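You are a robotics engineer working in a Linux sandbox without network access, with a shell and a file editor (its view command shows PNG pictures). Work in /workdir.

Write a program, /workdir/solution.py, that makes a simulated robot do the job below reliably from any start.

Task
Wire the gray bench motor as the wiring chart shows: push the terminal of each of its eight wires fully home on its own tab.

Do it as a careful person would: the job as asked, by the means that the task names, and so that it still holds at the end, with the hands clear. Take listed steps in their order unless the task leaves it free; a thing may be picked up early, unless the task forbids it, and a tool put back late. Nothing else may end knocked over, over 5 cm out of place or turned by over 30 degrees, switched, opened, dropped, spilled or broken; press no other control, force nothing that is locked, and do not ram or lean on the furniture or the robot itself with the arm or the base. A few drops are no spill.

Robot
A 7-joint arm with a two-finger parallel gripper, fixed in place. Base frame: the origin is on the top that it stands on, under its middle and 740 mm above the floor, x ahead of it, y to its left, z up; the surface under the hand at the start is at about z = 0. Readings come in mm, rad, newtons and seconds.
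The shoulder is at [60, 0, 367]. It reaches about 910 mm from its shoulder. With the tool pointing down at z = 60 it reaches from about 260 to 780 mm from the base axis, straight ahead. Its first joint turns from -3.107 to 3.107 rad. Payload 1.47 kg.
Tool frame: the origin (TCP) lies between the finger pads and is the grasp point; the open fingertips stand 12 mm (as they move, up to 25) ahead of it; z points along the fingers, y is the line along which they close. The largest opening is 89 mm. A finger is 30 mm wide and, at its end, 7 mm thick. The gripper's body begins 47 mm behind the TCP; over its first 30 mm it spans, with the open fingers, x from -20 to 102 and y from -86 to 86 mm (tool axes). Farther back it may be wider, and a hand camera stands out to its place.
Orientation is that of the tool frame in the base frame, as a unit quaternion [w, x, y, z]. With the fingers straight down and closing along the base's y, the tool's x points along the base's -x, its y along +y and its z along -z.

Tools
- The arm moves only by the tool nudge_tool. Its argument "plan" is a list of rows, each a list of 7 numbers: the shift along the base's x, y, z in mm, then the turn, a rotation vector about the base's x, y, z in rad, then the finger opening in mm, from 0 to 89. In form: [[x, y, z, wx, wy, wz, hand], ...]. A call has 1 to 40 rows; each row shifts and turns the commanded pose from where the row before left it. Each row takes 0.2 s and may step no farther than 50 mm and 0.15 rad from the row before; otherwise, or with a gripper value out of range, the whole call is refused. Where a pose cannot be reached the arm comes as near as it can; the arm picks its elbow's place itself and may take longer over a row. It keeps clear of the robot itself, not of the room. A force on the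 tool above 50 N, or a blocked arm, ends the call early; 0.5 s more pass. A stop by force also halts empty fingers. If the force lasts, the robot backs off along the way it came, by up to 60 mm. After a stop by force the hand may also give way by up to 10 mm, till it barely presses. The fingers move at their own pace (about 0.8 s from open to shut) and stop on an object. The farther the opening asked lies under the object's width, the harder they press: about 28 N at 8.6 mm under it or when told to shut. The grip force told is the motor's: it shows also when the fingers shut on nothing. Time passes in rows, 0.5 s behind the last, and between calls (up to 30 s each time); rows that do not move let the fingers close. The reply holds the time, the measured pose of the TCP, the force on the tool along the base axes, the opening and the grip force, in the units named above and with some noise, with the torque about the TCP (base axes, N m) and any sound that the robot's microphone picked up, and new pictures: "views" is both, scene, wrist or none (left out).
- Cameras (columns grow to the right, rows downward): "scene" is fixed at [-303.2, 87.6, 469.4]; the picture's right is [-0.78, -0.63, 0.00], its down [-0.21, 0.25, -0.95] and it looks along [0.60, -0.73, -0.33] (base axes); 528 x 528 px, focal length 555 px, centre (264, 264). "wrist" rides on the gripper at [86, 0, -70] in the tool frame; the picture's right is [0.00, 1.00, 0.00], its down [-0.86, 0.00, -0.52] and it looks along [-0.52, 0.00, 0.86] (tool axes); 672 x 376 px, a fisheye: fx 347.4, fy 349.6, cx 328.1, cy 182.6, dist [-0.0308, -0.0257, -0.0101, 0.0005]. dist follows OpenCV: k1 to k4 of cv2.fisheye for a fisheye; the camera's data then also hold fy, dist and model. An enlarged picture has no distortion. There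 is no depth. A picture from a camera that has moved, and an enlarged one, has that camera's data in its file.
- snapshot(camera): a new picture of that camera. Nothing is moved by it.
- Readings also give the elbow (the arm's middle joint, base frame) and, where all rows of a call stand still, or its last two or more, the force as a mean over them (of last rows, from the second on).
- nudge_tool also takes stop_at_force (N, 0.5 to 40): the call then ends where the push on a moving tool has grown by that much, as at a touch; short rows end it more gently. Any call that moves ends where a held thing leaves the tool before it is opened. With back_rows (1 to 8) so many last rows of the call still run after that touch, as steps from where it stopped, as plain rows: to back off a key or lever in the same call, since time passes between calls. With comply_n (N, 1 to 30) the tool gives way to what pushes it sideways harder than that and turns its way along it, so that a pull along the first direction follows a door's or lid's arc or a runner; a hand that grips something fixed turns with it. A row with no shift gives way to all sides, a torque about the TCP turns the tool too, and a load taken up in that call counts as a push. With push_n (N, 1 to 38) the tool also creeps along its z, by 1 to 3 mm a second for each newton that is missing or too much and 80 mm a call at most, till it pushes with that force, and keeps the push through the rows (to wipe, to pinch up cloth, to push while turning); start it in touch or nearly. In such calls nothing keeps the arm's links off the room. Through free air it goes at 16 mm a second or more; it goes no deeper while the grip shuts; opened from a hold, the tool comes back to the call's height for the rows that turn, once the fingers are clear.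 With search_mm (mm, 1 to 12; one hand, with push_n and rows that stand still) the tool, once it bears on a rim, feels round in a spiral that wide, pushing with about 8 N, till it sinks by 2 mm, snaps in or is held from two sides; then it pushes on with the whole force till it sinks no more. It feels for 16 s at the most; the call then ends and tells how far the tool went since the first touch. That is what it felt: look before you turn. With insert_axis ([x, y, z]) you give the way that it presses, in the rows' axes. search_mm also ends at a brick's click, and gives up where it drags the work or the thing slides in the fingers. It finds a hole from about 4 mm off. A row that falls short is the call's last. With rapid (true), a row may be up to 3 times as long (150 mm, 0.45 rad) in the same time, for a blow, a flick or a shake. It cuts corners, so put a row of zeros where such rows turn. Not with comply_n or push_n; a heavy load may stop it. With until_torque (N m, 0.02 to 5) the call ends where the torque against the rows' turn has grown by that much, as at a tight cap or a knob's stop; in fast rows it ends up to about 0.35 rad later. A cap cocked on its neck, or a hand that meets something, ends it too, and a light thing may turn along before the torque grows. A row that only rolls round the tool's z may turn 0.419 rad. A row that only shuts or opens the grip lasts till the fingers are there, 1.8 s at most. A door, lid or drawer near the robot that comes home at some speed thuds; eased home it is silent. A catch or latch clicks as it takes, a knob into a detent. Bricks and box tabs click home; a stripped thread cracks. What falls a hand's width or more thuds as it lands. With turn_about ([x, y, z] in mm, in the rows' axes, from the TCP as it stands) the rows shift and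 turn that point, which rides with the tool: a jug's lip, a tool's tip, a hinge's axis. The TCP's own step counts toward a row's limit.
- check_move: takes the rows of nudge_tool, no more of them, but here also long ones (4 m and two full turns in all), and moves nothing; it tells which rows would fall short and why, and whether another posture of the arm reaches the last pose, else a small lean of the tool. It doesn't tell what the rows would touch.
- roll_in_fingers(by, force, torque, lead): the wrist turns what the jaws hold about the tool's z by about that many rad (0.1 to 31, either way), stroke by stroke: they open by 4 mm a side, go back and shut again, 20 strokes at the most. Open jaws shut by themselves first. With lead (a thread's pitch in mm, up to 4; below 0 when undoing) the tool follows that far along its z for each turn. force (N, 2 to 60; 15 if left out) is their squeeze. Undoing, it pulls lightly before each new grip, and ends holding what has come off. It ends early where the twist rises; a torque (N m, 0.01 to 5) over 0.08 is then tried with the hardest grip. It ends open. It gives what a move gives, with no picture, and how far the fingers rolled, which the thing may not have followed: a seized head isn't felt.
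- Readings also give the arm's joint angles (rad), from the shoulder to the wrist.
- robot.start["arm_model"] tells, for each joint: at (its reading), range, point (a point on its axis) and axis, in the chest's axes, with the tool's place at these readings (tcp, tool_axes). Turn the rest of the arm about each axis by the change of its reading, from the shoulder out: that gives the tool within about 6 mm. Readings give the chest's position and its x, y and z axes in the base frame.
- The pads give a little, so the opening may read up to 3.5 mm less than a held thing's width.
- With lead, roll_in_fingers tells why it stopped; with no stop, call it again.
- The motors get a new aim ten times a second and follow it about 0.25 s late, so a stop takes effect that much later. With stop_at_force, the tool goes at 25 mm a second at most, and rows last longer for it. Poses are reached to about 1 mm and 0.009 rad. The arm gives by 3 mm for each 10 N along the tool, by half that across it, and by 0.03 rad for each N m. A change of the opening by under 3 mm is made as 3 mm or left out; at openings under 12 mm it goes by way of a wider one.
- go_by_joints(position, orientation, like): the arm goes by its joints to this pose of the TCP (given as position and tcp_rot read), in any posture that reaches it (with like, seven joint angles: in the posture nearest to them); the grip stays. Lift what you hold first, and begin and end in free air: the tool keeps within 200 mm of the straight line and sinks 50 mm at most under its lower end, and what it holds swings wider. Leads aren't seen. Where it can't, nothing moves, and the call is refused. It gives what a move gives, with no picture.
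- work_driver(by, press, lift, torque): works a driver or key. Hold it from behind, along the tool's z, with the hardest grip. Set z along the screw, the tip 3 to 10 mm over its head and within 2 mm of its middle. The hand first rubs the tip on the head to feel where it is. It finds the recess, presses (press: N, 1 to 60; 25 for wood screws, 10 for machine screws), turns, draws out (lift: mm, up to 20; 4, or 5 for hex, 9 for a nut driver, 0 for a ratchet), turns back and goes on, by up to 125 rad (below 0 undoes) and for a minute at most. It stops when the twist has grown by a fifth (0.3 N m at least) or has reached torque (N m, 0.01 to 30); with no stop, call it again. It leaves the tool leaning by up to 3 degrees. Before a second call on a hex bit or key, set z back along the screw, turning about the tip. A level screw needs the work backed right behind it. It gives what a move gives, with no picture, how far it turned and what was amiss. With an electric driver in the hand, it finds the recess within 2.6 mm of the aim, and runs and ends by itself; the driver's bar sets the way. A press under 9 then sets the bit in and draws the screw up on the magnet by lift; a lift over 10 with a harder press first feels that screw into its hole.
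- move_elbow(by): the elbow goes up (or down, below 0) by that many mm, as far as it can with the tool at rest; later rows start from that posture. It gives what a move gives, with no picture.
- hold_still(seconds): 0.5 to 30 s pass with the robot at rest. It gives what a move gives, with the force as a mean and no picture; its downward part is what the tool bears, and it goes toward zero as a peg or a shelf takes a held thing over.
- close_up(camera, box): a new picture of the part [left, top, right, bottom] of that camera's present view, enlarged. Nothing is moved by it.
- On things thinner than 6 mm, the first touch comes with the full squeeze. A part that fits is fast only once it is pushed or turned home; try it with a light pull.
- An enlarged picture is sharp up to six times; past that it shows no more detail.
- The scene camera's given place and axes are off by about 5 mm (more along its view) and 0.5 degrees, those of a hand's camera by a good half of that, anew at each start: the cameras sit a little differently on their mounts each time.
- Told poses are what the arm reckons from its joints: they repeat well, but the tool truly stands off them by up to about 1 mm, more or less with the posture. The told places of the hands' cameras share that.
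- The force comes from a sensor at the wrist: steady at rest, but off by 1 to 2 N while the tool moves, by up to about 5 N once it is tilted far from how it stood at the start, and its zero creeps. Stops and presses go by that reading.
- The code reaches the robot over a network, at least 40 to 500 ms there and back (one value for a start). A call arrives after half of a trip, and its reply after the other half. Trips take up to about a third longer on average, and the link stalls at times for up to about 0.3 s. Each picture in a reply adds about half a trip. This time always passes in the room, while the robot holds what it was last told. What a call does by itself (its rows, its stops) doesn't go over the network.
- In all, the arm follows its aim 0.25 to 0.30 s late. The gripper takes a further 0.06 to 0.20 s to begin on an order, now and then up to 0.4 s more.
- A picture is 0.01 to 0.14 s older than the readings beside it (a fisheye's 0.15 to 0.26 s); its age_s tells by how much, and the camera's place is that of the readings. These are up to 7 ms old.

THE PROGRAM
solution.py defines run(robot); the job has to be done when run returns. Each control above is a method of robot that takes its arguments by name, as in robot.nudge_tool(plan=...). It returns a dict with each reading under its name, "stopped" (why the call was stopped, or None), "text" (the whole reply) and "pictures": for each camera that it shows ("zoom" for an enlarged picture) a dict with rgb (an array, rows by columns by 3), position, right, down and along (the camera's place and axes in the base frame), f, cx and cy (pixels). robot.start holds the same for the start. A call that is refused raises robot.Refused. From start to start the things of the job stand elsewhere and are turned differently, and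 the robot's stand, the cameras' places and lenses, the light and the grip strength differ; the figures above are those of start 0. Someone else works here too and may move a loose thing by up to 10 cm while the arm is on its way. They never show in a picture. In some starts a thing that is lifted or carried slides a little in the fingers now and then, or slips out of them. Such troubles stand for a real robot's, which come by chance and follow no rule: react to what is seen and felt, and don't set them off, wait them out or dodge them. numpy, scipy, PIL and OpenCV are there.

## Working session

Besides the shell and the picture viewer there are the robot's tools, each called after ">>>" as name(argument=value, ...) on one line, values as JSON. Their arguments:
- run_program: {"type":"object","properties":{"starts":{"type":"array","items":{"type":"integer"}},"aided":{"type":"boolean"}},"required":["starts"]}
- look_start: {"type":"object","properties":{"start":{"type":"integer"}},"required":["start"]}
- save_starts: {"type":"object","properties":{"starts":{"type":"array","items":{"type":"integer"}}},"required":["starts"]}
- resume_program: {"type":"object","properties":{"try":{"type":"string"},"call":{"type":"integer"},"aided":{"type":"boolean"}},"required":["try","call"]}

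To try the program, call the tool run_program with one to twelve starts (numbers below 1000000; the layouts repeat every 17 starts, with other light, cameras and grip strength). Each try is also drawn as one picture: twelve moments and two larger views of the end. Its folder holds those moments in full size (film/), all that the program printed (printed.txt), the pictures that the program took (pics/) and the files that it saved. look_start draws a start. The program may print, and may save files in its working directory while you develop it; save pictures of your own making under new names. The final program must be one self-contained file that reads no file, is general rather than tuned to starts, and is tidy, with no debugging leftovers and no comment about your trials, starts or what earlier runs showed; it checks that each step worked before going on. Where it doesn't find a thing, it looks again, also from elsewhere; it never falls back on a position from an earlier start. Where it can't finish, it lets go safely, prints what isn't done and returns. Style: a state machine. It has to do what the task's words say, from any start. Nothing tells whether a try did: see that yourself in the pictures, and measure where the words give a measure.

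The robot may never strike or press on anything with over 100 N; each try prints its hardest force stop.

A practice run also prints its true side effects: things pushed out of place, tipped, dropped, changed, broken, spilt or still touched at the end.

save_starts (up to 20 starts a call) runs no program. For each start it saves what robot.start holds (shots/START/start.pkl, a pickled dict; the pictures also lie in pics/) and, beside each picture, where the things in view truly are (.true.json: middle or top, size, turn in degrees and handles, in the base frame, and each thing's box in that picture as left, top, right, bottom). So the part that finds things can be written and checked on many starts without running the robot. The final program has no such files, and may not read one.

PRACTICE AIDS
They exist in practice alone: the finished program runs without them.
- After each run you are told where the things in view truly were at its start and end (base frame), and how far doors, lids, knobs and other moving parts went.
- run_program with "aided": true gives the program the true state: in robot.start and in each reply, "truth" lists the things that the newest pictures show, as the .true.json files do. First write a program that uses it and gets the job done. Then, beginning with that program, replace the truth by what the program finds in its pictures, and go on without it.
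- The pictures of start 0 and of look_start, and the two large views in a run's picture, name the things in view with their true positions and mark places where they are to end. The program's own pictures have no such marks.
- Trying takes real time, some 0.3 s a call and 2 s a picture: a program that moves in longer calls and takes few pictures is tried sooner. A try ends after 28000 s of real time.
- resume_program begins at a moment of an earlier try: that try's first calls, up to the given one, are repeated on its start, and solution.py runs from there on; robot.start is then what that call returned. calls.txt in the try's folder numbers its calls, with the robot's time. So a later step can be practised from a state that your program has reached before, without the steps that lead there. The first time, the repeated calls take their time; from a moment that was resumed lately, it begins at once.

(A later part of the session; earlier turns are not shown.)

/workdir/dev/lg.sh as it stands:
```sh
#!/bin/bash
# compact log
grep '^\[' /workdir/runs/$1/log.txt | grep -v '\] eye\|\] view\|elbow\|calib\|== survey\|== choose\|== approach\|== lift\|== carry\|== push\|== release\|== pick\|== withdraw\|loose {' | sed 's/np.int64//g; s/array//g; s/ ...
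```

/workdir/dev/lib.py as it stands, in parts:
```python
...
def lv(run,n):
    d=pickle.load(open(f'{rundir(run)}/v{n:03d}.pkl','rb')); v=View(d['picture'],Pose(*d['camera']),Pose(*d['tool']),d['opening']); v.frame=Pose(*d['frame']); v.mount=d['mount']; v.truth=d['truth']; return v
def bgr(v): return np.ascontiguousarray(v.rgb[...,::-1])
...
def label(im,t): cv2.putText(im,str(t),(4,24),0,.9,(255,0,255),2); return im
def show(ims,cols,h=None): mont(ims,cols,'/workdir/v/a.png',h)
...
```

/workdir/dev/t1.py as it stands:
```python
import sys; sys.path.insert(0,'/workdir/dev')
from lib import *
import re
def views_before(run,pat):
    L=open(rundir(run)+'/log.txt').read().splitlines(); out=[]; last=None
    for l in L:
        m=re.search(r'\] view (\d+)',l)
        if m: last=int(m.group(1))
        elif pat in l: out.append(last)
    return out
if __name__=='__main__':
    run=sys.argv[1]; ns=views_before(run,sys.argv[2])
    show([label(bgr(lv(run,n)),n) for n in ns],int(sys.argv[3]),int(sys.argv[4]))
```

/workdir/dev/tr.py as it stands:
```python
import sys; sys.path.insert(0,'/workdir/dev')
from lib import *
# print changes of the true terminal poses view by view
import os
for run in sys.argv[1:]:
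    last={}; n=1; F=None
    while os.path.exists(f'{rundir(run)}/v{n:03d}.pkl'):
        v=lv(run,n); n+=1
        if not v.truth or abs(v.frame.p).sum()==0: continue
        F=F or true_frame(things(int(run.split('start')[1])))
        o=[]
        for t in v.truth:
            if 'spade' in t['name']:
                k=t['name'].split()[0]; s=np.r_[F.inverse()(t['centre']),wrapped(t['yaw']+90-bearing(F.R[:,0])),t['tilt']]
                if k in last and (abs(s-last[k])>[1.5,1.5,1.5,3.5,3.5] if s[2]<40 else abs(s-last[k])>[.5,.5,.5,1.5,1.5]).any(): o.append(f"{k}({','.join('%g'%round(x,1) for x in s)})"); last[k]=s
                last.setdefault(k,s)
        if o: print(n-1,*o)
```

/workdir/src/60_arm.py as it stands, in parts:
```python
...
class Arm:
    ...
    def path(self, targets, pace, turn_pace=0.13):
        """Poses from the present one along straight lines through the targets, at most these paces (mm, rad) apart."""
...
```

```bash
cd /workdir; dev/lg.sh 023_start4 150 | grep -v '== let_go\|== part_w\|== set_down\| plan \|devlook' | head -100; python dev/tr.py 023_start4 | grep red | cut -c1-120; grep 'loose {' runs/023_start4/log.txt | tail -2; tail -12 runs/023_start4/log.txt | cut -c1-150
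```

```text
[c1] == find_motor None
[c6] find_board 7.87 35
[c39] fingers 48 [-0.01 0.01 -0.03 -0.03 -0.02 -0.01 -0.02 -0.02] [0.05 0.3 0.07 0.1 0.06] [ 0.91 2.39 0.14 0.02 0.01 -0.57 3.27 -0.91 -1.76 -0.25 -0.
[c41] == read_chart None
[c62] close look [-78.79 33.78 3.3 ] -91.8 [-0.68 -0.29 0. ] [0.96 0.8 ] free [-78.85 33.75 3.41] [-92. -1. -3.] [0.93 0.8 ]
[c63] replan 5 False ('sides', 6, 17.0, [4.5, 0.0, 22.3], [0.0, 0.0])
[c68] down [-0.08 -0.38 -0.27]
[c69] rest [-124. 36. 3.3] -98
[c93] close look [-25.62 -82.11 3.3 ] 93.5 [0.09 0.5 0. ] [0.95 0.97] free [-25.89 -82.15 3.48] [93. -0. -0.] [0.95 0.97]
[c94] replan 2 False ('ends', 95, 35.0, [10.4, 0.0, 24.0], [0.5, 0.03])
[c94] sweep [-30. -6. 0.]
[c101] down [-0.24 -0.3 0.37]
[c123] close look [-144.36 -49.35 3.3 ] 100.3 [-0.45 -0.54 -0. ] [0.89 0.85] free [-144.33 -49.38 3.34] [100. 0. -1.] [0.89 0.84]
[c124] replan 6 False ('sides', 0, 17.0, [-4.5, -0.0, 22.3], [0.0, 0.0])
[c129] down [ 0.15 -0.04 -0.44]
[c130] rest [-160. -48. 3.3] 101
[c155] close look [-27.92 -83.51 3.3 ] 99.4 [-0.14 0.01 -0. ] [0.94 0.97] free [-27.85 -83.52 3.24] [99. -0. 1.] [0.94 0.97]
[c156] replan 2 False ('ends', 172, 35.0, [10.5, 0.0, 24.0], [0.49, 0.08])
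[c156] sweep [-12. 0. 0.]
[c163] down [-0.47 0. 0.37]
[c186] close look [-81.95 -29.22 3.3 ] 99.6 [-0.75 -0.23 0. ] [0.95 0.72] free [-81.84 -29.2 3.18] [99. 1. -6.] [0.93 0.8 ]
[c187] replan 3 True ('sides', 0, 17.0, [-12.0, 0.0, 22.3], [0.0, 0.0])
[c192] down [ 0.24 0.15 -0.13]
[c196] agreement 0.87 [0.5 0. 0. ] [-0. 0.]
[c196] hold [-12. 0. 22.14] [-12.5 0. 22.14] 10.4 ('TRUE', ([-12.11, 0.4 , 22.03]), 90)
[c199] agreement 0.96 [-0.25 0. 0. ] [-0. 0.]
[c199] hold [-12.5 0. 22.14] [-12.25 0. 22.14] 10.8 ('TRUE', ([-11.47, -0.38, 21.44]), 92)
[c208] pushed True [ 0.49 -0.17 -0.23] pull 4.4 0.2 [ 2.2 -2.5 -4.2]
[c233] close look [-102.08 -78.48 3.29] 101.6 [-0.56 -0.68 -0. ] [0.92 0.71] free [-102.05 -78.32 2.86] [101. 1. -2.] [0.86 0.72]
[c234] replan 1 True ('sides', 0, 17.0, [-12.0, 0.0, 22.3], [0.0, 0.0])
[c239] down [ 0.46 0.23 -0.32]
[c243] agreement 0.98 [-0.25 0. 0. ] [-0. 0.]
[c243] hold [-12. 0. 22.06] [-11.75 -0. 22.06] 10.4 ('TRUE', ([-12. , 0.16, 22.04]), 90)
[c247] agreement 0.91 [0.25 0. 0. ] [-0. 0.]
[c247] hold [-11.75 -0. 22.06] [-12. 0. 22.06] 10.8 ('TRUE', ([-12.19, 0.26, 22.02]), 92)
[c256] pushed True [ 0.13 -0.37 -0.27] pull 5.1 0.2 [ 2.9 -0.2 -0.9]
[c279] close look [-206.17 -50.71 3.3 ] 89.3 [-0.55 -0.56 -0. ] [0.96 0.83] free [-206.15 -50.54 2.96] [89. 1. -0.] [0.96 0.78]
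[c280] replan 0 True ('sides', 0, 17.0, [-12.0, 0.0, 22.3], [0.0, 0.0])
[c285] down [ 0.4 0.18 -0.44]
[c289] agreement 0.89 [0.25 0. 0. ] [-0. 0.]
[c289] hold [-12. 0. 21.78] [-12.25 0. 21.78] 10.8 ('TRUE', ([-12.96, -0.2 , 21.99]), 90)
[c293] agreement 0.95 [-0.25 0. 0. ] [-0. 0.]
[c293] hold [-12.25 0. 21.78] [-12. 0. 21.78] 10.8 ('TRUE', ([-12.17, 0.58, 22.17]), 92)
[c302] pushed True [-0.19 -0.17 -0.71] pull 5.2 0.2 [ 2.5 -1.4 -1.7]
[c321] BLOCKED no way was found to take a terminal
[c321] == give_up 0
[c322] == report 0
[c322] END cpu 59.437278762
20 red(-24.5,-85.5,3,99,90) orange(-81.5,-29.5,3,100,90) brown(-101.5,-78.5,3,98,90)
21 red(-28.5,-84.5,3,99,90) blue(-143.5,-49.5,3,101,90)
29 red(-24.5,-87.5,4,103,89)
30 red(-28.5,-84.5,3,100,90) brown(-101.5,-78.5,3,102,90) blue(-158.5,-51.5,3,110,90)
35 red(-38.5,-73.5,5,88,93) orange(-35.5,-45.5,56,0,92)
41 red(-37.5,-66.5,5,71,90) brown(-35.5,15.5,56,1,92)
[443s c274] loose {2: (-37, -66, 3, 72, 0, 0), 0: (-206, -50, 3, 89, 0, 0), 5: (-122, 39, 3, -114, 0, 0), 4: (-102, 86, 3, -83, 0, 0), 6: (-158, -51, 3, 110, 0, 0), 7: (-150, 76, 3, -92, 0, 0)}
[534s c321] loose {2: (-37, -66, 3, 71, 0, 0), 5: (-122, 39, 3, -114, 0, 0), 4: (-102, 86, 3, -83, 0, 0), 6: (-158, -51, 3, 110, 0, 0), 7: (-150, 76, 3, -92, 0, 0)}
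[534s c321] == choose 0
[534s c321] plan 2 True 170 None
[534s c321] plan 2 False 230 None
[534s c321] plan 2 True 350 None
[534s c321] plan 2 False 410 None
[534s c321] plan 2 True inf None
[534s c321] plan 2 False inf None
[534s c321] BLOCKED no way was found to take a terminal
[534s c321] == give_up 0
   c322 n1 w89 [-195.5    0.4  195. ] yaw-0.2 tilt7.1 F [ 0.3 -0.2 -0.2] 88.8 0.1 j-0.0,0.2,0.7,1.5  
[542s c322] == report 0
[542s c322] END cpu 59.437278762
```

```bash
cd /workdir; sed -n '/c93\] close/,/c112/p' runs/023_start4/log.txt | cut -c1-170;  sed -n '/c155\] close/,/c170/p' runs/023_start4/log.txt | cut -c1-170; grep ' plan ' runs/023_start4/log.txt | head -20; cat > /tmp/a.py <<'E'
import sys; sys.path.insert(0,'/workdir/dev')
from t1 import *
show([label(bgr(lv(sys.argv[1],int(k))),k) for k in sys.argv[4:]],int(sys.argv[2]),int(sys.argv[3]))
E
cp /tmp/a.py dev/vw.py; python dev/vw.py 023_start4 3 400 18 19 20 28 29 43
```

```text
[131s c93] close look [-25.62 -82.11   3.3 ] 93.5 [0.09 0.5  0.  ] [0.95 0.97] free [-25.89 -82.15   3.48] [93. -0. -0.] [0.95 0.97]
[131s c94] replan 2 False ('ends', 95, 35.0, [10.4, 0.0, 24.0], [0.5, 0.03])
[131s c94] == part_wires 2
[131s c94] sweep [-30.  -6.   0.]
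   c95 n8 w2 [-94.6 -89.9  91. ] yaw3.4 tilt30.2 F [0.1 0.2 0.2] 0.0 23.0 j0.2,0.7,0.7,1.1  
   c96 n20 w2 [-34.2 -83.   36.6] yaw3.4 tilt29.7 F [-2.1 -1.6  0.2] 0.0 22.8 j0.2,0.7,0.5,1.1  
   c97 n1 w35 [-32.5 -82.5  37.6] yaw3.2 tilt30.0 F [-0.9  0.1 -0.3] 34.8 0.1 j0.2,0.7,0.6,1.1  
[144s c99] view 20
[144s c99] devlook ('TRUE', array([ 9.9 , -3.2 , 34.14]), 90)
[144s c99] == pick 2
   c101 n5 w35 [-28.8 -82.6  29.7] yaw4.0 tilt29.7 F [-0.3  0.   0.8] 34.8 0.1 j0.2,0.7,0.5,1.1  
[147s c101] down [-0.24 -0.3   0.37]
   c102 n1 w22 [-29.5 -83.   29.5] yaw3.9 tilt29.6 F [-0.8 -0.7  0.8] 22.4 1.1 j0.2,0.7,0.5,1.1  
[149s c102] == let_go 2
   c103 n1 w22 [-29.2 -82.9  29.5] yaw3.9 tilt29.6 F [-1.3 -1.9  0.9] 22.4 1.0 j0.2,0.7,0.5,1.1  
[150s c103] == withdraw 2
   c105 n13 w22 [-58.4 -83.9  82.2] yaw3.9 tilt29.7 F [-0.   0.   0.1] 22.0 0.0 j0.2,0.7,0.6,1.1  
   c106 n4 w22 [-94.3 -85.6 184.8] yaw3.7 tilt0.5 F [ 0.2  0.3 -0.8] 22.0 0.1 j-0.2,0.1,0.8,1.7  
[155s c106] == survey 2
   c108 n4 w89 [-51.6 -85.6 221.1] yaw0.2 tilt-24.9 F [ 0.1 -0.2 -0.6] 88.8 0.0 j-0.3,-0.2,1.2,2.1  
[159s c110] view 21
   c112 n6 w89 [-53.   85.4 219.4] yaw0.2 tilt-25.3 F [ 0.  -0.1 -0.5] 88.8 0.2 j-0.3,-0.3,1.1,2.4  
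[238s c155] close look [-27.92 -83.51   3.3 ] 99.4 [-0.14  0.01 -0.  ] [0.94 0.97] free [-27.85 -83.52   3.24] [99. -0.  1.] [0.94 0.97]
[238s c156] replan 2 False ('ends', 172, 35.0, [10.5, 0.0, 24.0], [0.49, 0.08])
[238s c156] == part_wires 2
[238s c156] sweep [-12.   0.   0.]
   c157 n4 w2 [-77.1 -90.2  90.2] yaw9.2 tilt29.8 F [0.2 0.1 0.3] 0.0 22.5 j0.3,0.5,0.7,1.1  
   c158 n16 w2 [-36.3 -85.2  37. ] yaw9.5 tilt30.1 F [-0.8 -0.7 -0.4] 0.0 22.3 j0.3,0.5,0.6,1.1  
   c159 n1 w35 [-35.  -84.9  36.9] yaw9.5 tilt30.1 F [-0.5  0.1  0. ] 34.8 0.0 j0.3,0.5,0.6,1.1  
[249s c161] view 29
[249s c161] devlook ('TRUE', array([ 7.56, -3.98, 33.78]), 89)
[249s c161] == pick 2
   c163 n5 w35 [-31.3 -84.   29.7] yaw9.5 tilt30.1 F [-0.5  0.   0.7] 34.8 0.1 j0.3,0.5,0.6,1.1  
[253s c163] down [-0.47  0.    0.37]
   c164 n1 w22 [-32.  -84.1  30.4] yaw9.4 tilt30.1 F [-0.9 -0.3  1.6] 22.0 0.6 j0.3,0.5,0.6,1.1  stopped in row 1: the held thing left the tool; the commanded pose is 
[254s c164] == let_go 2
   c165 n1 w22 [-32.1 -84.1  30.5] yaw9.3 tilt30.1 F [-0.6 -0.4  1. ] 22.0 0.6 j0.3,0.5,0.6,1.1  
[255s c165] == withdraw 2
   c167 n13 w22 [-63.4 -89.5  83.5] yaw9.5 tilt30.1 F [0.2 0.  0.2] 22.0 0.0 j0.3,0.5,0.7,1.1  
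   c168 n5 w22 [-96.8 -94.1 184.5] yaw9.2 tilt0.2 F [-0.2 -0.2 -0.3] 22.0 0.1 j-0.0,0.0,0.8,1.7  
[261s c168] == survey 2
   c170 n5 w89 [-51.5 -85.  220.7] yaw-0.1 tilt-25.1 F [ 0.  -0.1 -0.4] 88.8 0.0 j-0.2,-0.3,1.3,2.2  
[64s c58] plan 5 False 200 ('sides', 6, 17.0, [4.5, 0.0, 22.3], [0.0, 0.0])
[118s c88] plan 2 True 170 None
[118s c89] plan 2 False 230 ('ends', 97, 35.0, [10.4, 0.0, 24.0], [0.5, 0.01])
[168s c119] plan 6 False 200 ('sides', 0, 17.0, [-4.5, 0.0, 22.3], [0.0, 0.0])
[225s c150] plan 2 True 170 None
[225s c151] plan 2 False 230 ('ends', 173, 35.0, [10.4, 0.0, 24.0], [0.5, 0.06])
[274s c180] plan 2 True 170 None
[274s c181] plan 2 False 230 ('ends', 265, 35.0, [10.4, 0.0, 24.0], [0.49, 0.07])
[274s c182] plan 3 True 170 ('sides', 1, 17.0, [-12.0, 0.0, 22.3], [0.0, 0.0])
[358s c227] plan 2 True 170 None
[358s c228] plan 2 False 230 ('ends', 260, 35.0, [10.6, 0.0, 24.0], [0.41, -0.0])
[358s c229] plan 1 True 170 ('sides', 0, 17.0, [-12.0, 0.0, 22.3], [0.0, 0.0])
[443s c274] plan 2 True 170 None
[443s c274] plan 2 False 230 None
[443s c275] plan 0 True 170 ('sides', 0, 17.0, [-12.0, 0.0, 22.3], [0.0, 0.0])
[534s c321] plan 2 True 170 None
[534s c321] plan 2 False 230 None
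[534s c321] plan 2 True 350 None
[534s c321] plan 2 False 410 None
[534s c321] plan 2 True inf None
```

View /workdir/v/a.png

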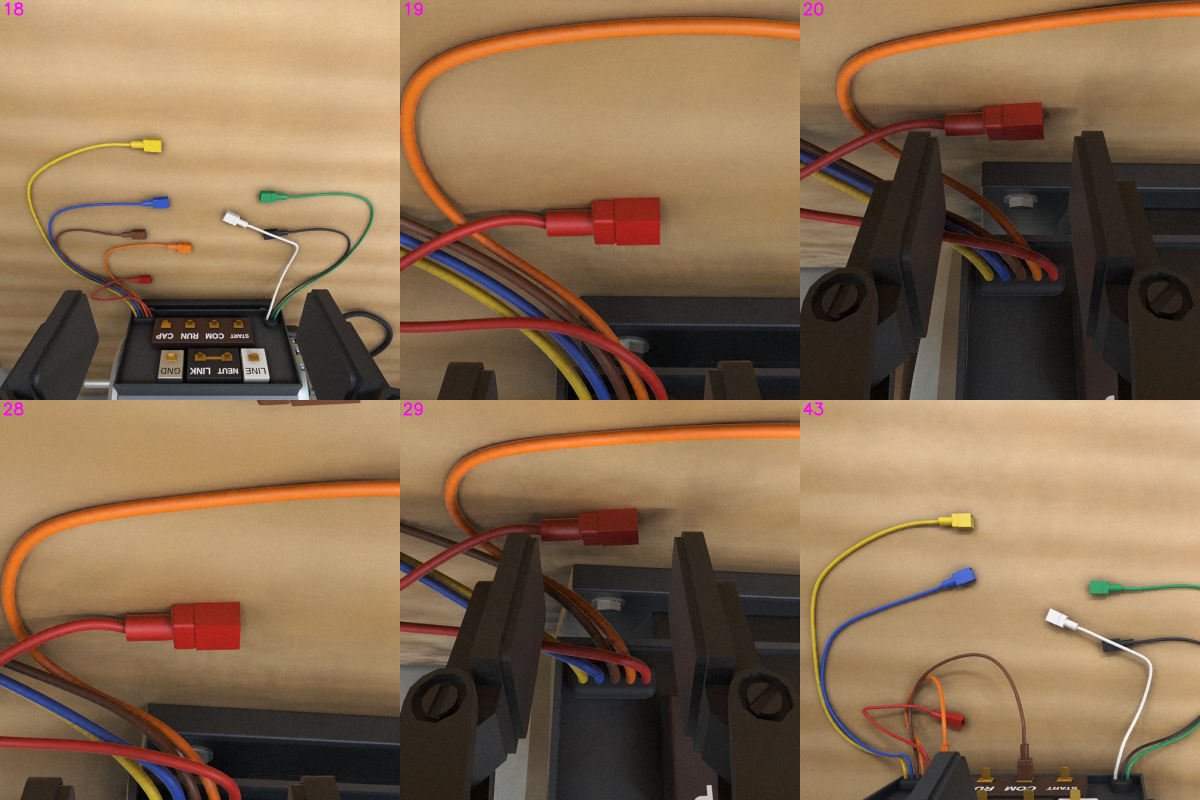

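```bash
cd /workdir; cat > dev/sm.py <<'E'
import sys,re,glob
# one line per attempt
for run in sys.argv[1:]:
  for f in sorted(glob.glob(f'/workdir/runs/{run}/log.txt')):
    print('#',f.split('/')[-2]); cur=None; out=[]; v=0
    for l in open(f):
        m=re.match(r'\[(\d+)s c(\d+)\] (.*)',l)
        if not m:
            if 'pop' in l or 'thud' in l: cur.append('HEARD:'+('pop' if 'pop' in l else 'thud'))
            if 'Error' in l: out.append([l.strip()])
            continue
        t=re.sub(r'\s+',' ',m.group(3)); n=[float(x) for x in re.findall(r'-?\d+\.?\d*',t)]
        if t.startswith('view'): v=int(n[0])
        elif t.startswith(('== approach','== reseat','== inspect','== find_motor')): cur=[f'c{m.group(2)} v{v+1} '+(t[3:] if 'approach' not in t else 't'+t[-1])]; out.append(cur)
        elif t.startswith('replan'): cur.append(('plug ' if 'True' in t else 'move ')+('None' if 'None' in t else f"{'ends' if 'ends' in t else 's'}{n[1]:.0f} w{n[2]:.0f} x{n[3]:.0f}"+(f' lean{n[6]},{n[7]}' if abs(n[6])+abs(n[7])>.02 else '')))
        elif t.startswith('close look') and n[7]<0.7: cur.append(f'look{n[7]}/{n[-2]}')
        elif t.startswith('sweep'): cur.append(f'sweep{n[0]:.0f},{n[1]:.0f}')
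        elif t.startswith('down') and abs(n[2])>0.8: cur.append(f'down{n[2]}')
        elif t.startswith('rest'): cur.append(f'rest{n[0]:.0f},{n[1]:.0f}')
        elif t.startswith('agreement') and (n[0]<.7 or abs(n[1])>1.5 or abs(n[4])>3 or abs(n[5])>3): cur.append(f'hold{n[0]} x{n[1]} p{n[4]:.0f} r{n[5]:.0f}')
        elif t.startswith('pushed'): cur.append(('snap' if 'True' in t else 'NOSNAP')+f'{n[0]:.1f},{n[1]:.1f},{n[2]:.1f}'+(f' pull{n[3]}/{n[4]}' if n[3]<3 or n[4]>.6 else ''))
        elif t.startswith('seat'): cur.append(f'[{n[3]:.1f} {n[6]:.0f} {n[7]:.0f} {n[-1]}]' if 'None' not in t else '[None]')
        elif t.startswith(('BLOCKED','END','short','shifted')): cur.append(t[:60]+(f' {m.group(1)}s' if t[0]=='E' else ''))
        elif t.startswith('unreach') and cur[-1]!='U': cur.append('U')
        elif t.startswith('elbow'): cur.append('E')
    for c in out: print(' '.join(c))
E
python dev/sm.py 023_start0 023_start9 023_start10; grep -h "ends\|w22" runs/016_start4/log.txt | cut -c1-150; grep -h '\] elbow' runs/023*/log.txt | head -5
```

```text
# 023_start0
c1 v1 find_motor None
c58 v15 t5 move ends63 w35 x10 lean0.21,-0.02 down0.84 rest-64,90
c87 v19 t2 plug s24 w17 x-12 lean0.07,-0.0 sweep-6,-18 snap0.5,0.6,-0.3 pull2.7/0.1 E
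c137 v26 t3 plug s18 w14 x-12 sweep-12,0 down-0.89 snap0.9,0.3,0.3
c186 v33 t1 plug s0 w17 x-12 snap-0.4,0.3,0.5 E
c232 v39 t0 plug s0 w17 x-12 down-0.88 hold0.94 x-1.5 p4 r0 hold0.84 x-2.51 p8 r-5 rest-190,-84 U E
c310 v54 t0 plug s2 w17 x-12 lean-0.15,-0.32 snap-1.0,0.4,-0.1
c341 v57 inspect 0 [0.1 -0 2 0.94] [-0.4 -0 3 0.85] [0.3 -0 0 0.92] [0.3 -1 -0 0.96]
c366 v63 t5 plug s17 w17 x8 lean0.07,-0.02 sweep-12,6 hold0.64 x1.5 p2 r0 snap3.4,-0.1,1.9 E
c415 v70 t4 plug s5 w17 x8 sweep-12,0 snap-0.2,0.2,-0.3
c463 v77 t6 plug s8 w17 x-8 snap0.3,-0.1,-0.4 E
c509 v83 t7 plug s0 w17 x8 snap1.9,0.3,-0.9
c542 v86 inspect 7 [0.1 -0 4 0.78] [-0.5 0 2 0.8] [-0.4 -1 -0 0.81] [0.3 -0 0 0.75] [-0.4 0 0 0.74] [0.3 0 -0 0.87] [-0.1 -0 -0 0.86] [-0.3 0 -0 0.87] END cpu 234.316854628 950s
# 023_start9
c1 v1 find_motor None U
c59 v15 t5 move ends69 w35 x10 lean0.31,-0.01 sweep-18,0 rest-58,108 U
c93 v20 t6 move s25 w17 x-4 down2.18 rest-148,-90 U
c125 v24 t2 move ends71 w35 x11 lean0.4,-0.05 rest-70,0 U
c155 v28 t2 plug s30 w17 x-12 lean0.12,0.03 down-0.84 hold0.96 x0.0 p-0 r-5 snap1.0,-0.5,-0.2 U E
c203 v34 t3 look0.69/0.82 plug s1 w17 x-12 hold0.9 x-0.0 p4 r0 snap1.9,-0.1,-0.3 U
c250 v40 t1 plug s1 w17 x-12 snap0.6,-0.2,-0.2 U
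c297 v46 t0 plug s1 w17 x-12 down-0.81 snap-0.0,0.1,-0.1
c330 v49 inspect 0 [0.5 -0 1 0.95] [0.1 0 2 0.88] [0.2 0 0 0.91] [0.7 -0 -1 0.92] U E
c357 v55 t5 plug s3 w17 x8 snap0.1,0.1,-0.9 U
c403 v61 t4 plug s1 w17 x8 snap-0.0,0.1,-0.5 U
c449 v67 t6 plug s2 w17 x-8 snap0.7,-0.4,-0.6 U
c496 v73 t7 plug s1 w17 x8 snap0.3,-0.3,-0.7
c528 v76 inspect 7 [0.2 -0 1 0.91] [0.1 0 2 0.9] [0.0 -0 0 0.84] [0.3 -1 -1 0.81] [-0.2 0 -1 0.81] [0.5 0 -0 0.91] [0.4 -0 0 0.89] [-0.1 -0 -1 0.84] END cpu 125.919598772 813s
# 023_start10
c1 v1 find_motor None E
c60 v15 t5 move ends71 w35 x11 lean0.41,0.01 rest-82,78
c89 v19 t2 plug s51 w14 x-12 lean0.12,0.01 snap-0.4,-0.0,0.7 E
c136 v25 t3 plug s70 w17 x-12 lean-0.12,0.01 snap0.1,0.2,0.1 E
c181 v31 t1 plug s1 w17 x-12 NOSNAP-5.3,0.1,-0.5 hold0.9 x0.25 p4 r0 NOSNAP-3.0,-1.0,-1.2 pull2.8/2.6 hold0.94 x-0.26 p-6 r0 snap-0.6,0.3,-1.5 E
c253 v39 t0 plug s1 w17 x-12 snap-0.1,-0.1,-0.1
c285 v42 inspect 0 [0.4 -0 2 0.96] [-0.1 0 0 0.87] [-0.1 -0 2 0.91] [0.7 -1 -1 0.9] E
c311 v48 t5 plug s18 w17 x8 lean0.05,-0.04 hold0.66 x0.25 p-2 r0 snap0.7,-0.0,0.4 E
c356 v54 t4 plug s2 w17 x8 snap0.1,0.3,-0.5
c400 v60 t6 plug s8 w19 x-8 snap-0.2,0.1,-0.1 E
c445 v66 t7 plug s0 w17 x8 snap0.2,-0.1,-0.3
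c476 v69 inspect 7 [0.3 -0 2 0.84] [-0.2 0 -1 0.85] [-0.1 -0 0 0.84] [0.5 -1 -1 0.78] [-0.2 0 -0 0.8] [0.2 -0 0 0.88] [0.3 -1 -0 0.91] [-0.1 -0 -1 0.89] END cpu 130.652962102 794s
   c47 n1 w22 [-28.8 -82.6  30.1] yaw3.1 tilt29.8 F [-0.3 -0.2  2.9] 27.6 15.7 j7=1.09  
   c48 n3 w22 [-35.5 -82.4  40.8] yaw3.1 tilt29.8 F [-0.1 -0.3  0.1] 27.6 16.0 j7=1.09  
   c51 n8 w22 [ -79.5 -144.4   44. ] yaw3.6 tilt29.8 F [0.4 0.2 0.2] 27.6 16.4 j7=1.13  
   c52 n5 w22 [ -78.2 -144.3   30.2] yaw3.5 tilt30.2 F [-0.   0.7  2.3] 27.6 16.1 j7=1.11  
[196s c136] elbow [-1.072, 0.347, -0.562, 2.059, 0.408, 0.838, 1.26] [-1.625, 0.293, 0.028, 2.072, 0.15, 0.789, 1.442] [-193.64   -0.06  195.36]
[373s c231] elbow [-1.049, 0.351, -0.588, 2.063, 0.433, 0.834, 1.234] [-1.621, 0.293, 0.019, 2.079, 0.164, 0.777, 1.422] [-195.04   -0.57  194.46]
[511s c297] elbow [-0.897, -0.251, -0.792, 2.658, -0.094, 0.681, 1.548] [-1.546, -0.183, -0.119, 2.66, 0.148, 0.679, 1.368] [-213.8   160.64  195.24]
[705s c414] elbow [-1.063, 0.346, -0.572, 2.066, 0.424, 0.833, 1.239] [-1.62, 0.29, 0.017, 2.082, 0.168, 0.777, 1.422] [-194.84    0.03  195.16]
[869s c508] elbow [-1.15, 0.328, -0.478, 2.066, 0.375, 0.82, 1.281] [-1.613, 0.293, 0.009, 2.072, 0.169, 0.787, 1.428] [-195.54   -1.07  195.96]
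```

```bash
cd /workdir; sed -n '/c232\] == approach/,/c341\]/p' runs/023_start0/log.txt | grep -v 'w89\|== \|view' | cut -c1-190; python dev/tr.py 023_start0 | grep yellow | cut -c1-150; python dev/vw.py 023_start0 4 330 39 40 41 42 44 54 55 56
```

```text
   c233 n15 w17 [-185.8  -93.3  185. ] yaw97.6 tilt-0.0 F [-0.1 -0.2  0.1] 16.8 0.1 j0.2,-0.2,0.9,-0.0  
   c234 n20 w17 [-186.1  -93.5   87.7] yaw97.7 tilt0.0 F [-0.2  0.3 -0. ] 16.8 0.1 j0.2,-0.2,0.7,0.0  
[404s c236] close look [-187.87  -81.18    3.3 ] 96.9 [-0.33  0.39  0.  ] [0.96 0.73] free [-187.7   -82.03    4.97] [97. -2. -3.] [0.96 0.76]
[404s c237] replan 0 True ('sides', 0, 17.0, [-12.0, 0.0, 22.3], [0.0, 0.0])
   c238 n11 w17 [-186.1  -93.3   37.3] yaw97.2 tilt0.0 F [-0.2 -0.1  0.1] 16.8 0.1 j0.2,-0.2,0.6,0.0  
   c240 n4 w17 [-186.5  -92.9   27. ] yaw96.6 tilt0.0 F [ 0.  -0.2  0.1] 16.8 0.1 j0.2,-0.2,0.6,0.0  
   c241 n10 w17 [-186.4  -92.8   24.7] yaw96.6 tilt0.0 F [-0.1  0.2  0.5] 16.8 0.0 j0.2,-0.2,0.6,0.0  stopped in row 6: the force on the tool changed by as much as was aske
   c242 n1 w17 [-186.4  -92.8   24.7] yaw96.6 tilt0.0 F [-0.   0.2  0.5] 16.8 0.0 j0.2,-0.2,0.6,0.0  
[413s c242] down [ 0.06  0.25 -0.88]
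   c243 n1 w0 [-186.3  -92.8   24.6] yaw96.6 tilt0.0 F [-0.1  0.1  0.2] 10.7 27.6 j0.2,-0.2,0.6,0.0  
   c244 n6 w0 [-185.9  -93.    55.2] yaw96.6 tilt0.0 F [0.1 0.2 0.1] 10.5 27.9 j0.2,-0.2,0.7,0.0  
[418s c246] agreement 0.94 [-1.5   0.    0.07] [4. 0.]
[418s c246] hold [-12.     0.    21.43] [-10.5   -0.    21.36] 10.5 ('TRUE', array([-10.14,   0.17,  22.03]), 94)
   c247 n40 w0 [-94.1  21.8 103.6] yaw16.6 tilt4.3 F [ 0.  -0.  -0.2] 10.7 27.6 j-0.0,0.2,0.5,1.3  
   c248 n16 w0 [-48.1  44.4  75.1] yaw0.6 tilt5.3 F [-0.1  0.2  0.1] 10.7 27.4 j-0.0,0.2,0.4,1.7  
[433s c250] agreement 0.84 [-2.51  0.01 -1.36] [ 8. -5.]
[433s c250] hold [-10.5   -0.    21.36] [-8.09  0.01 22.9 ] 10.7 ('TRUE', array([-10.61,  -1.29,  25.16]), 109)
[433s c250] rest [-190.   -84.     3.3] 97
   c252 n40 w0 [-185.9  -75.9   82. ] yaw97.7 tilt-12.3 F [-0.1 -0.  -0.2] 10.7 27.6 j0.1,-0.4,0.3,0.2  
   c253 n9 w0 [-188.5  -86.1   38.4] yaw97.8 tilt-12.3 F [-0.1 -0.  -0.1] 10.7 28.1 j0.1,-0.4,0.3,0.2  
   c254 n4 w0 [-188.1  -86.5   31.1] yaw97.7 tilt-11.9 F [ 0.1  0.1 -0. ] 10.7 27.4 j0.1,-0.4,0.3,0.2  stopped in row 4: the force on the tool changed by as much as was aske
   c255 n1 w17 [-188.1  -86.7   31.3] yaw97.7 tilt-11.9 F [-0.2 -0.  -0.1] 16.8 0.1 j0.1,-0.4,0.3,0.2  
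   c257 n13 w17 [-184.4  -73.3   91.4] yaw97.7 tilt-11.9 F [ 0.  -0.  -0.2] 16.8 0.0 j0.1,-0.4,0.3,0.2  
   c258 n4 w17 [-180.4  -58.   184.7] yaw97.2 tilt-0.2 F [-0.2  0.1 -0.4] 16.8 0.0 j0.2,-0.1,0.8,0.0  
[466s c270] loose {5: (-61, 80, 3, -110, 0, 0), 4: (-101, 46, 3, -90, 0, 0), 6: (-136, -88, 3, 95, 0, 0), 7: (-190, 62, 3, -91, 0, 0)}
[466s c271] unreachable [ -72. -245.  220.] would fall short: row 2 (row 2: the arm is stretched; short by 62.0 mm and 0.122 rad; no clear posture reaches the last pose from here; it does wi
[466s c272] unreachable [ -78.49 -207.53  227.34] would fall short: row 2 (row 2: the arm is stretched; short by 27.0 mm and 0.07 rad; no clear posture reaches the last pose from here; it do
[491s c284] loose {6: (-135, -88, 3, 95, 0, 0)}
[511s c297] elbow [-0.897, -0.251, -0.792, 2.658, -0.094, 0.681, 1.548] [-1.546, -0.183, -0.119, 2.66, 0.148, 0.679, 1.368] [-213.8   160.64  195.24]
[511s c297] loose {5: (-61, 80, 3, -110, 0, 0), 4: (-102, 46, 3, -90, 0, 0), 7: (-190, 61, 3, -90, 0, 0)}
[528s c309] loose {0: (-191, -80, 9, 91, -21, 9), 6: (-135, -88, 3, 94, 0, 0), 7: (-189, 61, 3, -90, 0, 0)}
[528s c310] plan 0 True 290 ('sides', 5, 17.0, [-12.0, -0.0, 22.4], [-0.15, -0.36])
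   c311 n14 w17 [-168.3  -36.4  185.5] yaw91.5 tilt-0.1 F [0. 0. 0.] 16.8 0.1 j0.2,-0.1,0.8,0.1  
   c312 n20 w17 [-177.6  -60.9   91. ] yaw91.4 tilt-21.2 F [-0.4 -0.  -0.2] 16.8 0.1 j-0.2,-0.6,0.1,0.6  
[544s c314] close look [-191.36  -79.87    3.3 ] 88.8 [-0.83  0.46 -5.74] [0.7  0.26] free [-190.62  -80.66    9.32] [ 91. -19.   9.] [0.76 0.65]
[544s c315] replan 0 True ('sides', 2, 17.0, [-12.0, 0.0, 22.3], [-0.15, -0.32])
   c316 n12 w17 [-185.7  -81.2   45.8] yaw91.0 tilt-19.0 F [-0.4  0.1 -0.2] 16.8 0.1 j-0.2,-0.5,0.1,0.6  
   c318 n7 w17 [-187.   -84.4   33.6] yaw91.0 tilt-19.0 F [-0.3 -0.   0.2] 16.8 0.1 j-0.2,-0.5,0.1,0.6  
[552s c318] down [ 0.03  0.32 -0.43]
   c319 n1 w0 [-187.1  -84.5   33.6] yaw91.0 tilt-18.6 F [-0.4  0.1  0.1] 10.7 28.2 j-0.2,-0.5,0.1,0.6  
   c320 n7 w0 [-181.9  -74.5   61.3] yaw91.0 tilt-18.6 F [-0.4 -0.1  0.1] 10.7 28.3 j-0.2,-0.6,0.1,0.6  
[556s c322] agreement 0.77 [-0.75  0.   -0.03] [-2.  0.]
[556s c322] hold [-12.     0.    22.01] [-11.25  -0.    22.05] 10.7 ('TRUE', array([-11.75,   0.08,  22.83]), 70)
   c323 n40 w0 [-69.5  44.4 103.1] yaw0.1 tilt3.7 F [-0.4  0.1  0.2] 10.7 28.0 j-0.1,0.2,0.5,1.7  
   c324 n9 w0 [-46.1  44.1  77.4] yaw0.1 tilt3.7 F [-0.2  0.4  0.1] 10.7 28.3 j-0.0,0.2,0.4,1.7  
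[570s c326] agreement 0.94 [0.25 0.   0.  ] [-0.  0.]
[570s c326] hold [-11.25  -0.    22.05] [-11.5   -0.    22.05] 10.7 ('TRUE', array([-12.45,  -1.51,  23.15]), 92)
   c327 n2 w0 [-39.8  45.   77.5] yaw0.0 tilt2.1 F [-0.   0.3 -0. ] 10.7 28.1 j-0.1,0.2,0.5,1.8  
   c329 n7 w0 [-32.7  45.2  77.6] yaw-0.2 tilt1.6 F [-9.3  2.8  3.9] 10.7 28.0 j-0.1,0.2,0.5,1.8  
   c330 n3 w0 [-31.1  45.3  77.5] yaw-0.3 tilt1.6 F [-12.1   1.4   1.9] 10.7 27.9 j-0.1,0.2,0.5,1.8  
   c331 n3 w0 [-30.5  45.4  77.6] yaw-0.3 tilt2.1 F [-15.3   0.2   1.3] 10.7 28.1 j-0.1,0.2,0.5,1.8  
   c332 n3 w0 [-26.5  45.1  77.7] yaw-0.1 tilt1.8 F [-14.6  -0.4   1.3] 10.7 28.2 j-0.1,0.2,0.5,1.8 snap 
   c333 n3 w0 [-26.3  45.   77.8] yaw-0.1 tilt1.4 F [-19.9   1.8   4.1] 10.7 27.9 j-0.1,0.2,0.5,1.8  
   c334 n4 w0 [-26.5  45.2  77.7] yaw-0.2 tilt1.8 F [-1.9 -1.4  0.3] 10.5 27.9 j-0.1,0.2,0.5,1.8  
   c335 n1 w0 [-26.7  45.2  77.6] yaw0.0 tilt2.0 F [ 2.6 -2.5 -1.2] 10.5 28.0 j-0.1,0.2,0.5,1.8  
[583s c335] pushed True [-0.98  0.38 -0.09] pull 4.5 0.2 [ 2.61 -2.49 -1.2 ]
   c336 n1 w0 [-26.6  45.2  77.7] yaw-0.1 tilt2.0 F [-0.7 -0.6  0.8] 10.5 27.9 j-0.1,0.2,0.5,1.8  
   c337 n1 w17 [-26.2  45.6  77.4] yaw-0.1 tilt2.0 F [-0.4 -0.   0.4] 16.8 0.1 j-0.1,0.2,0.5,1.8  
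   c338 n12 w17 [-51.1  45.7 115.4] yaw-0.1 tilt2.0 F [-0.3 -0.2  0.2] 16.8 0.1 j-0.1,0.2,0.5,1.8  
   c340 n13 w17 [-53.5  45.5 177.4] yaw-0.1 tilt2.0 F [-0.3 -0.   0.1] 16.4 0.1 j-0.2,0.1,0.7,1.8  
   c341 n1 w17 [-56.4  45.5 185.2] yaw-0.2 tilt0.2 F [-0.6  0.3 -0. ] 16.8 0.1 j-0.2,0.1,0.7,1.8  
40 yellow(-188.5,-81.5,33,96,94)
41 blue(-135.5,-87.5,3,96,90) yellow(-35.5,43.5,51,1,109)
42 yellow(-191.5,-80.5,8,89,70)
55 yellow(-186.5,-69.5,36,88,70)
56 yellow(-32.5,43.5,55,0,92)
57 yellow(-13.5,44.5,56,0,92)
```

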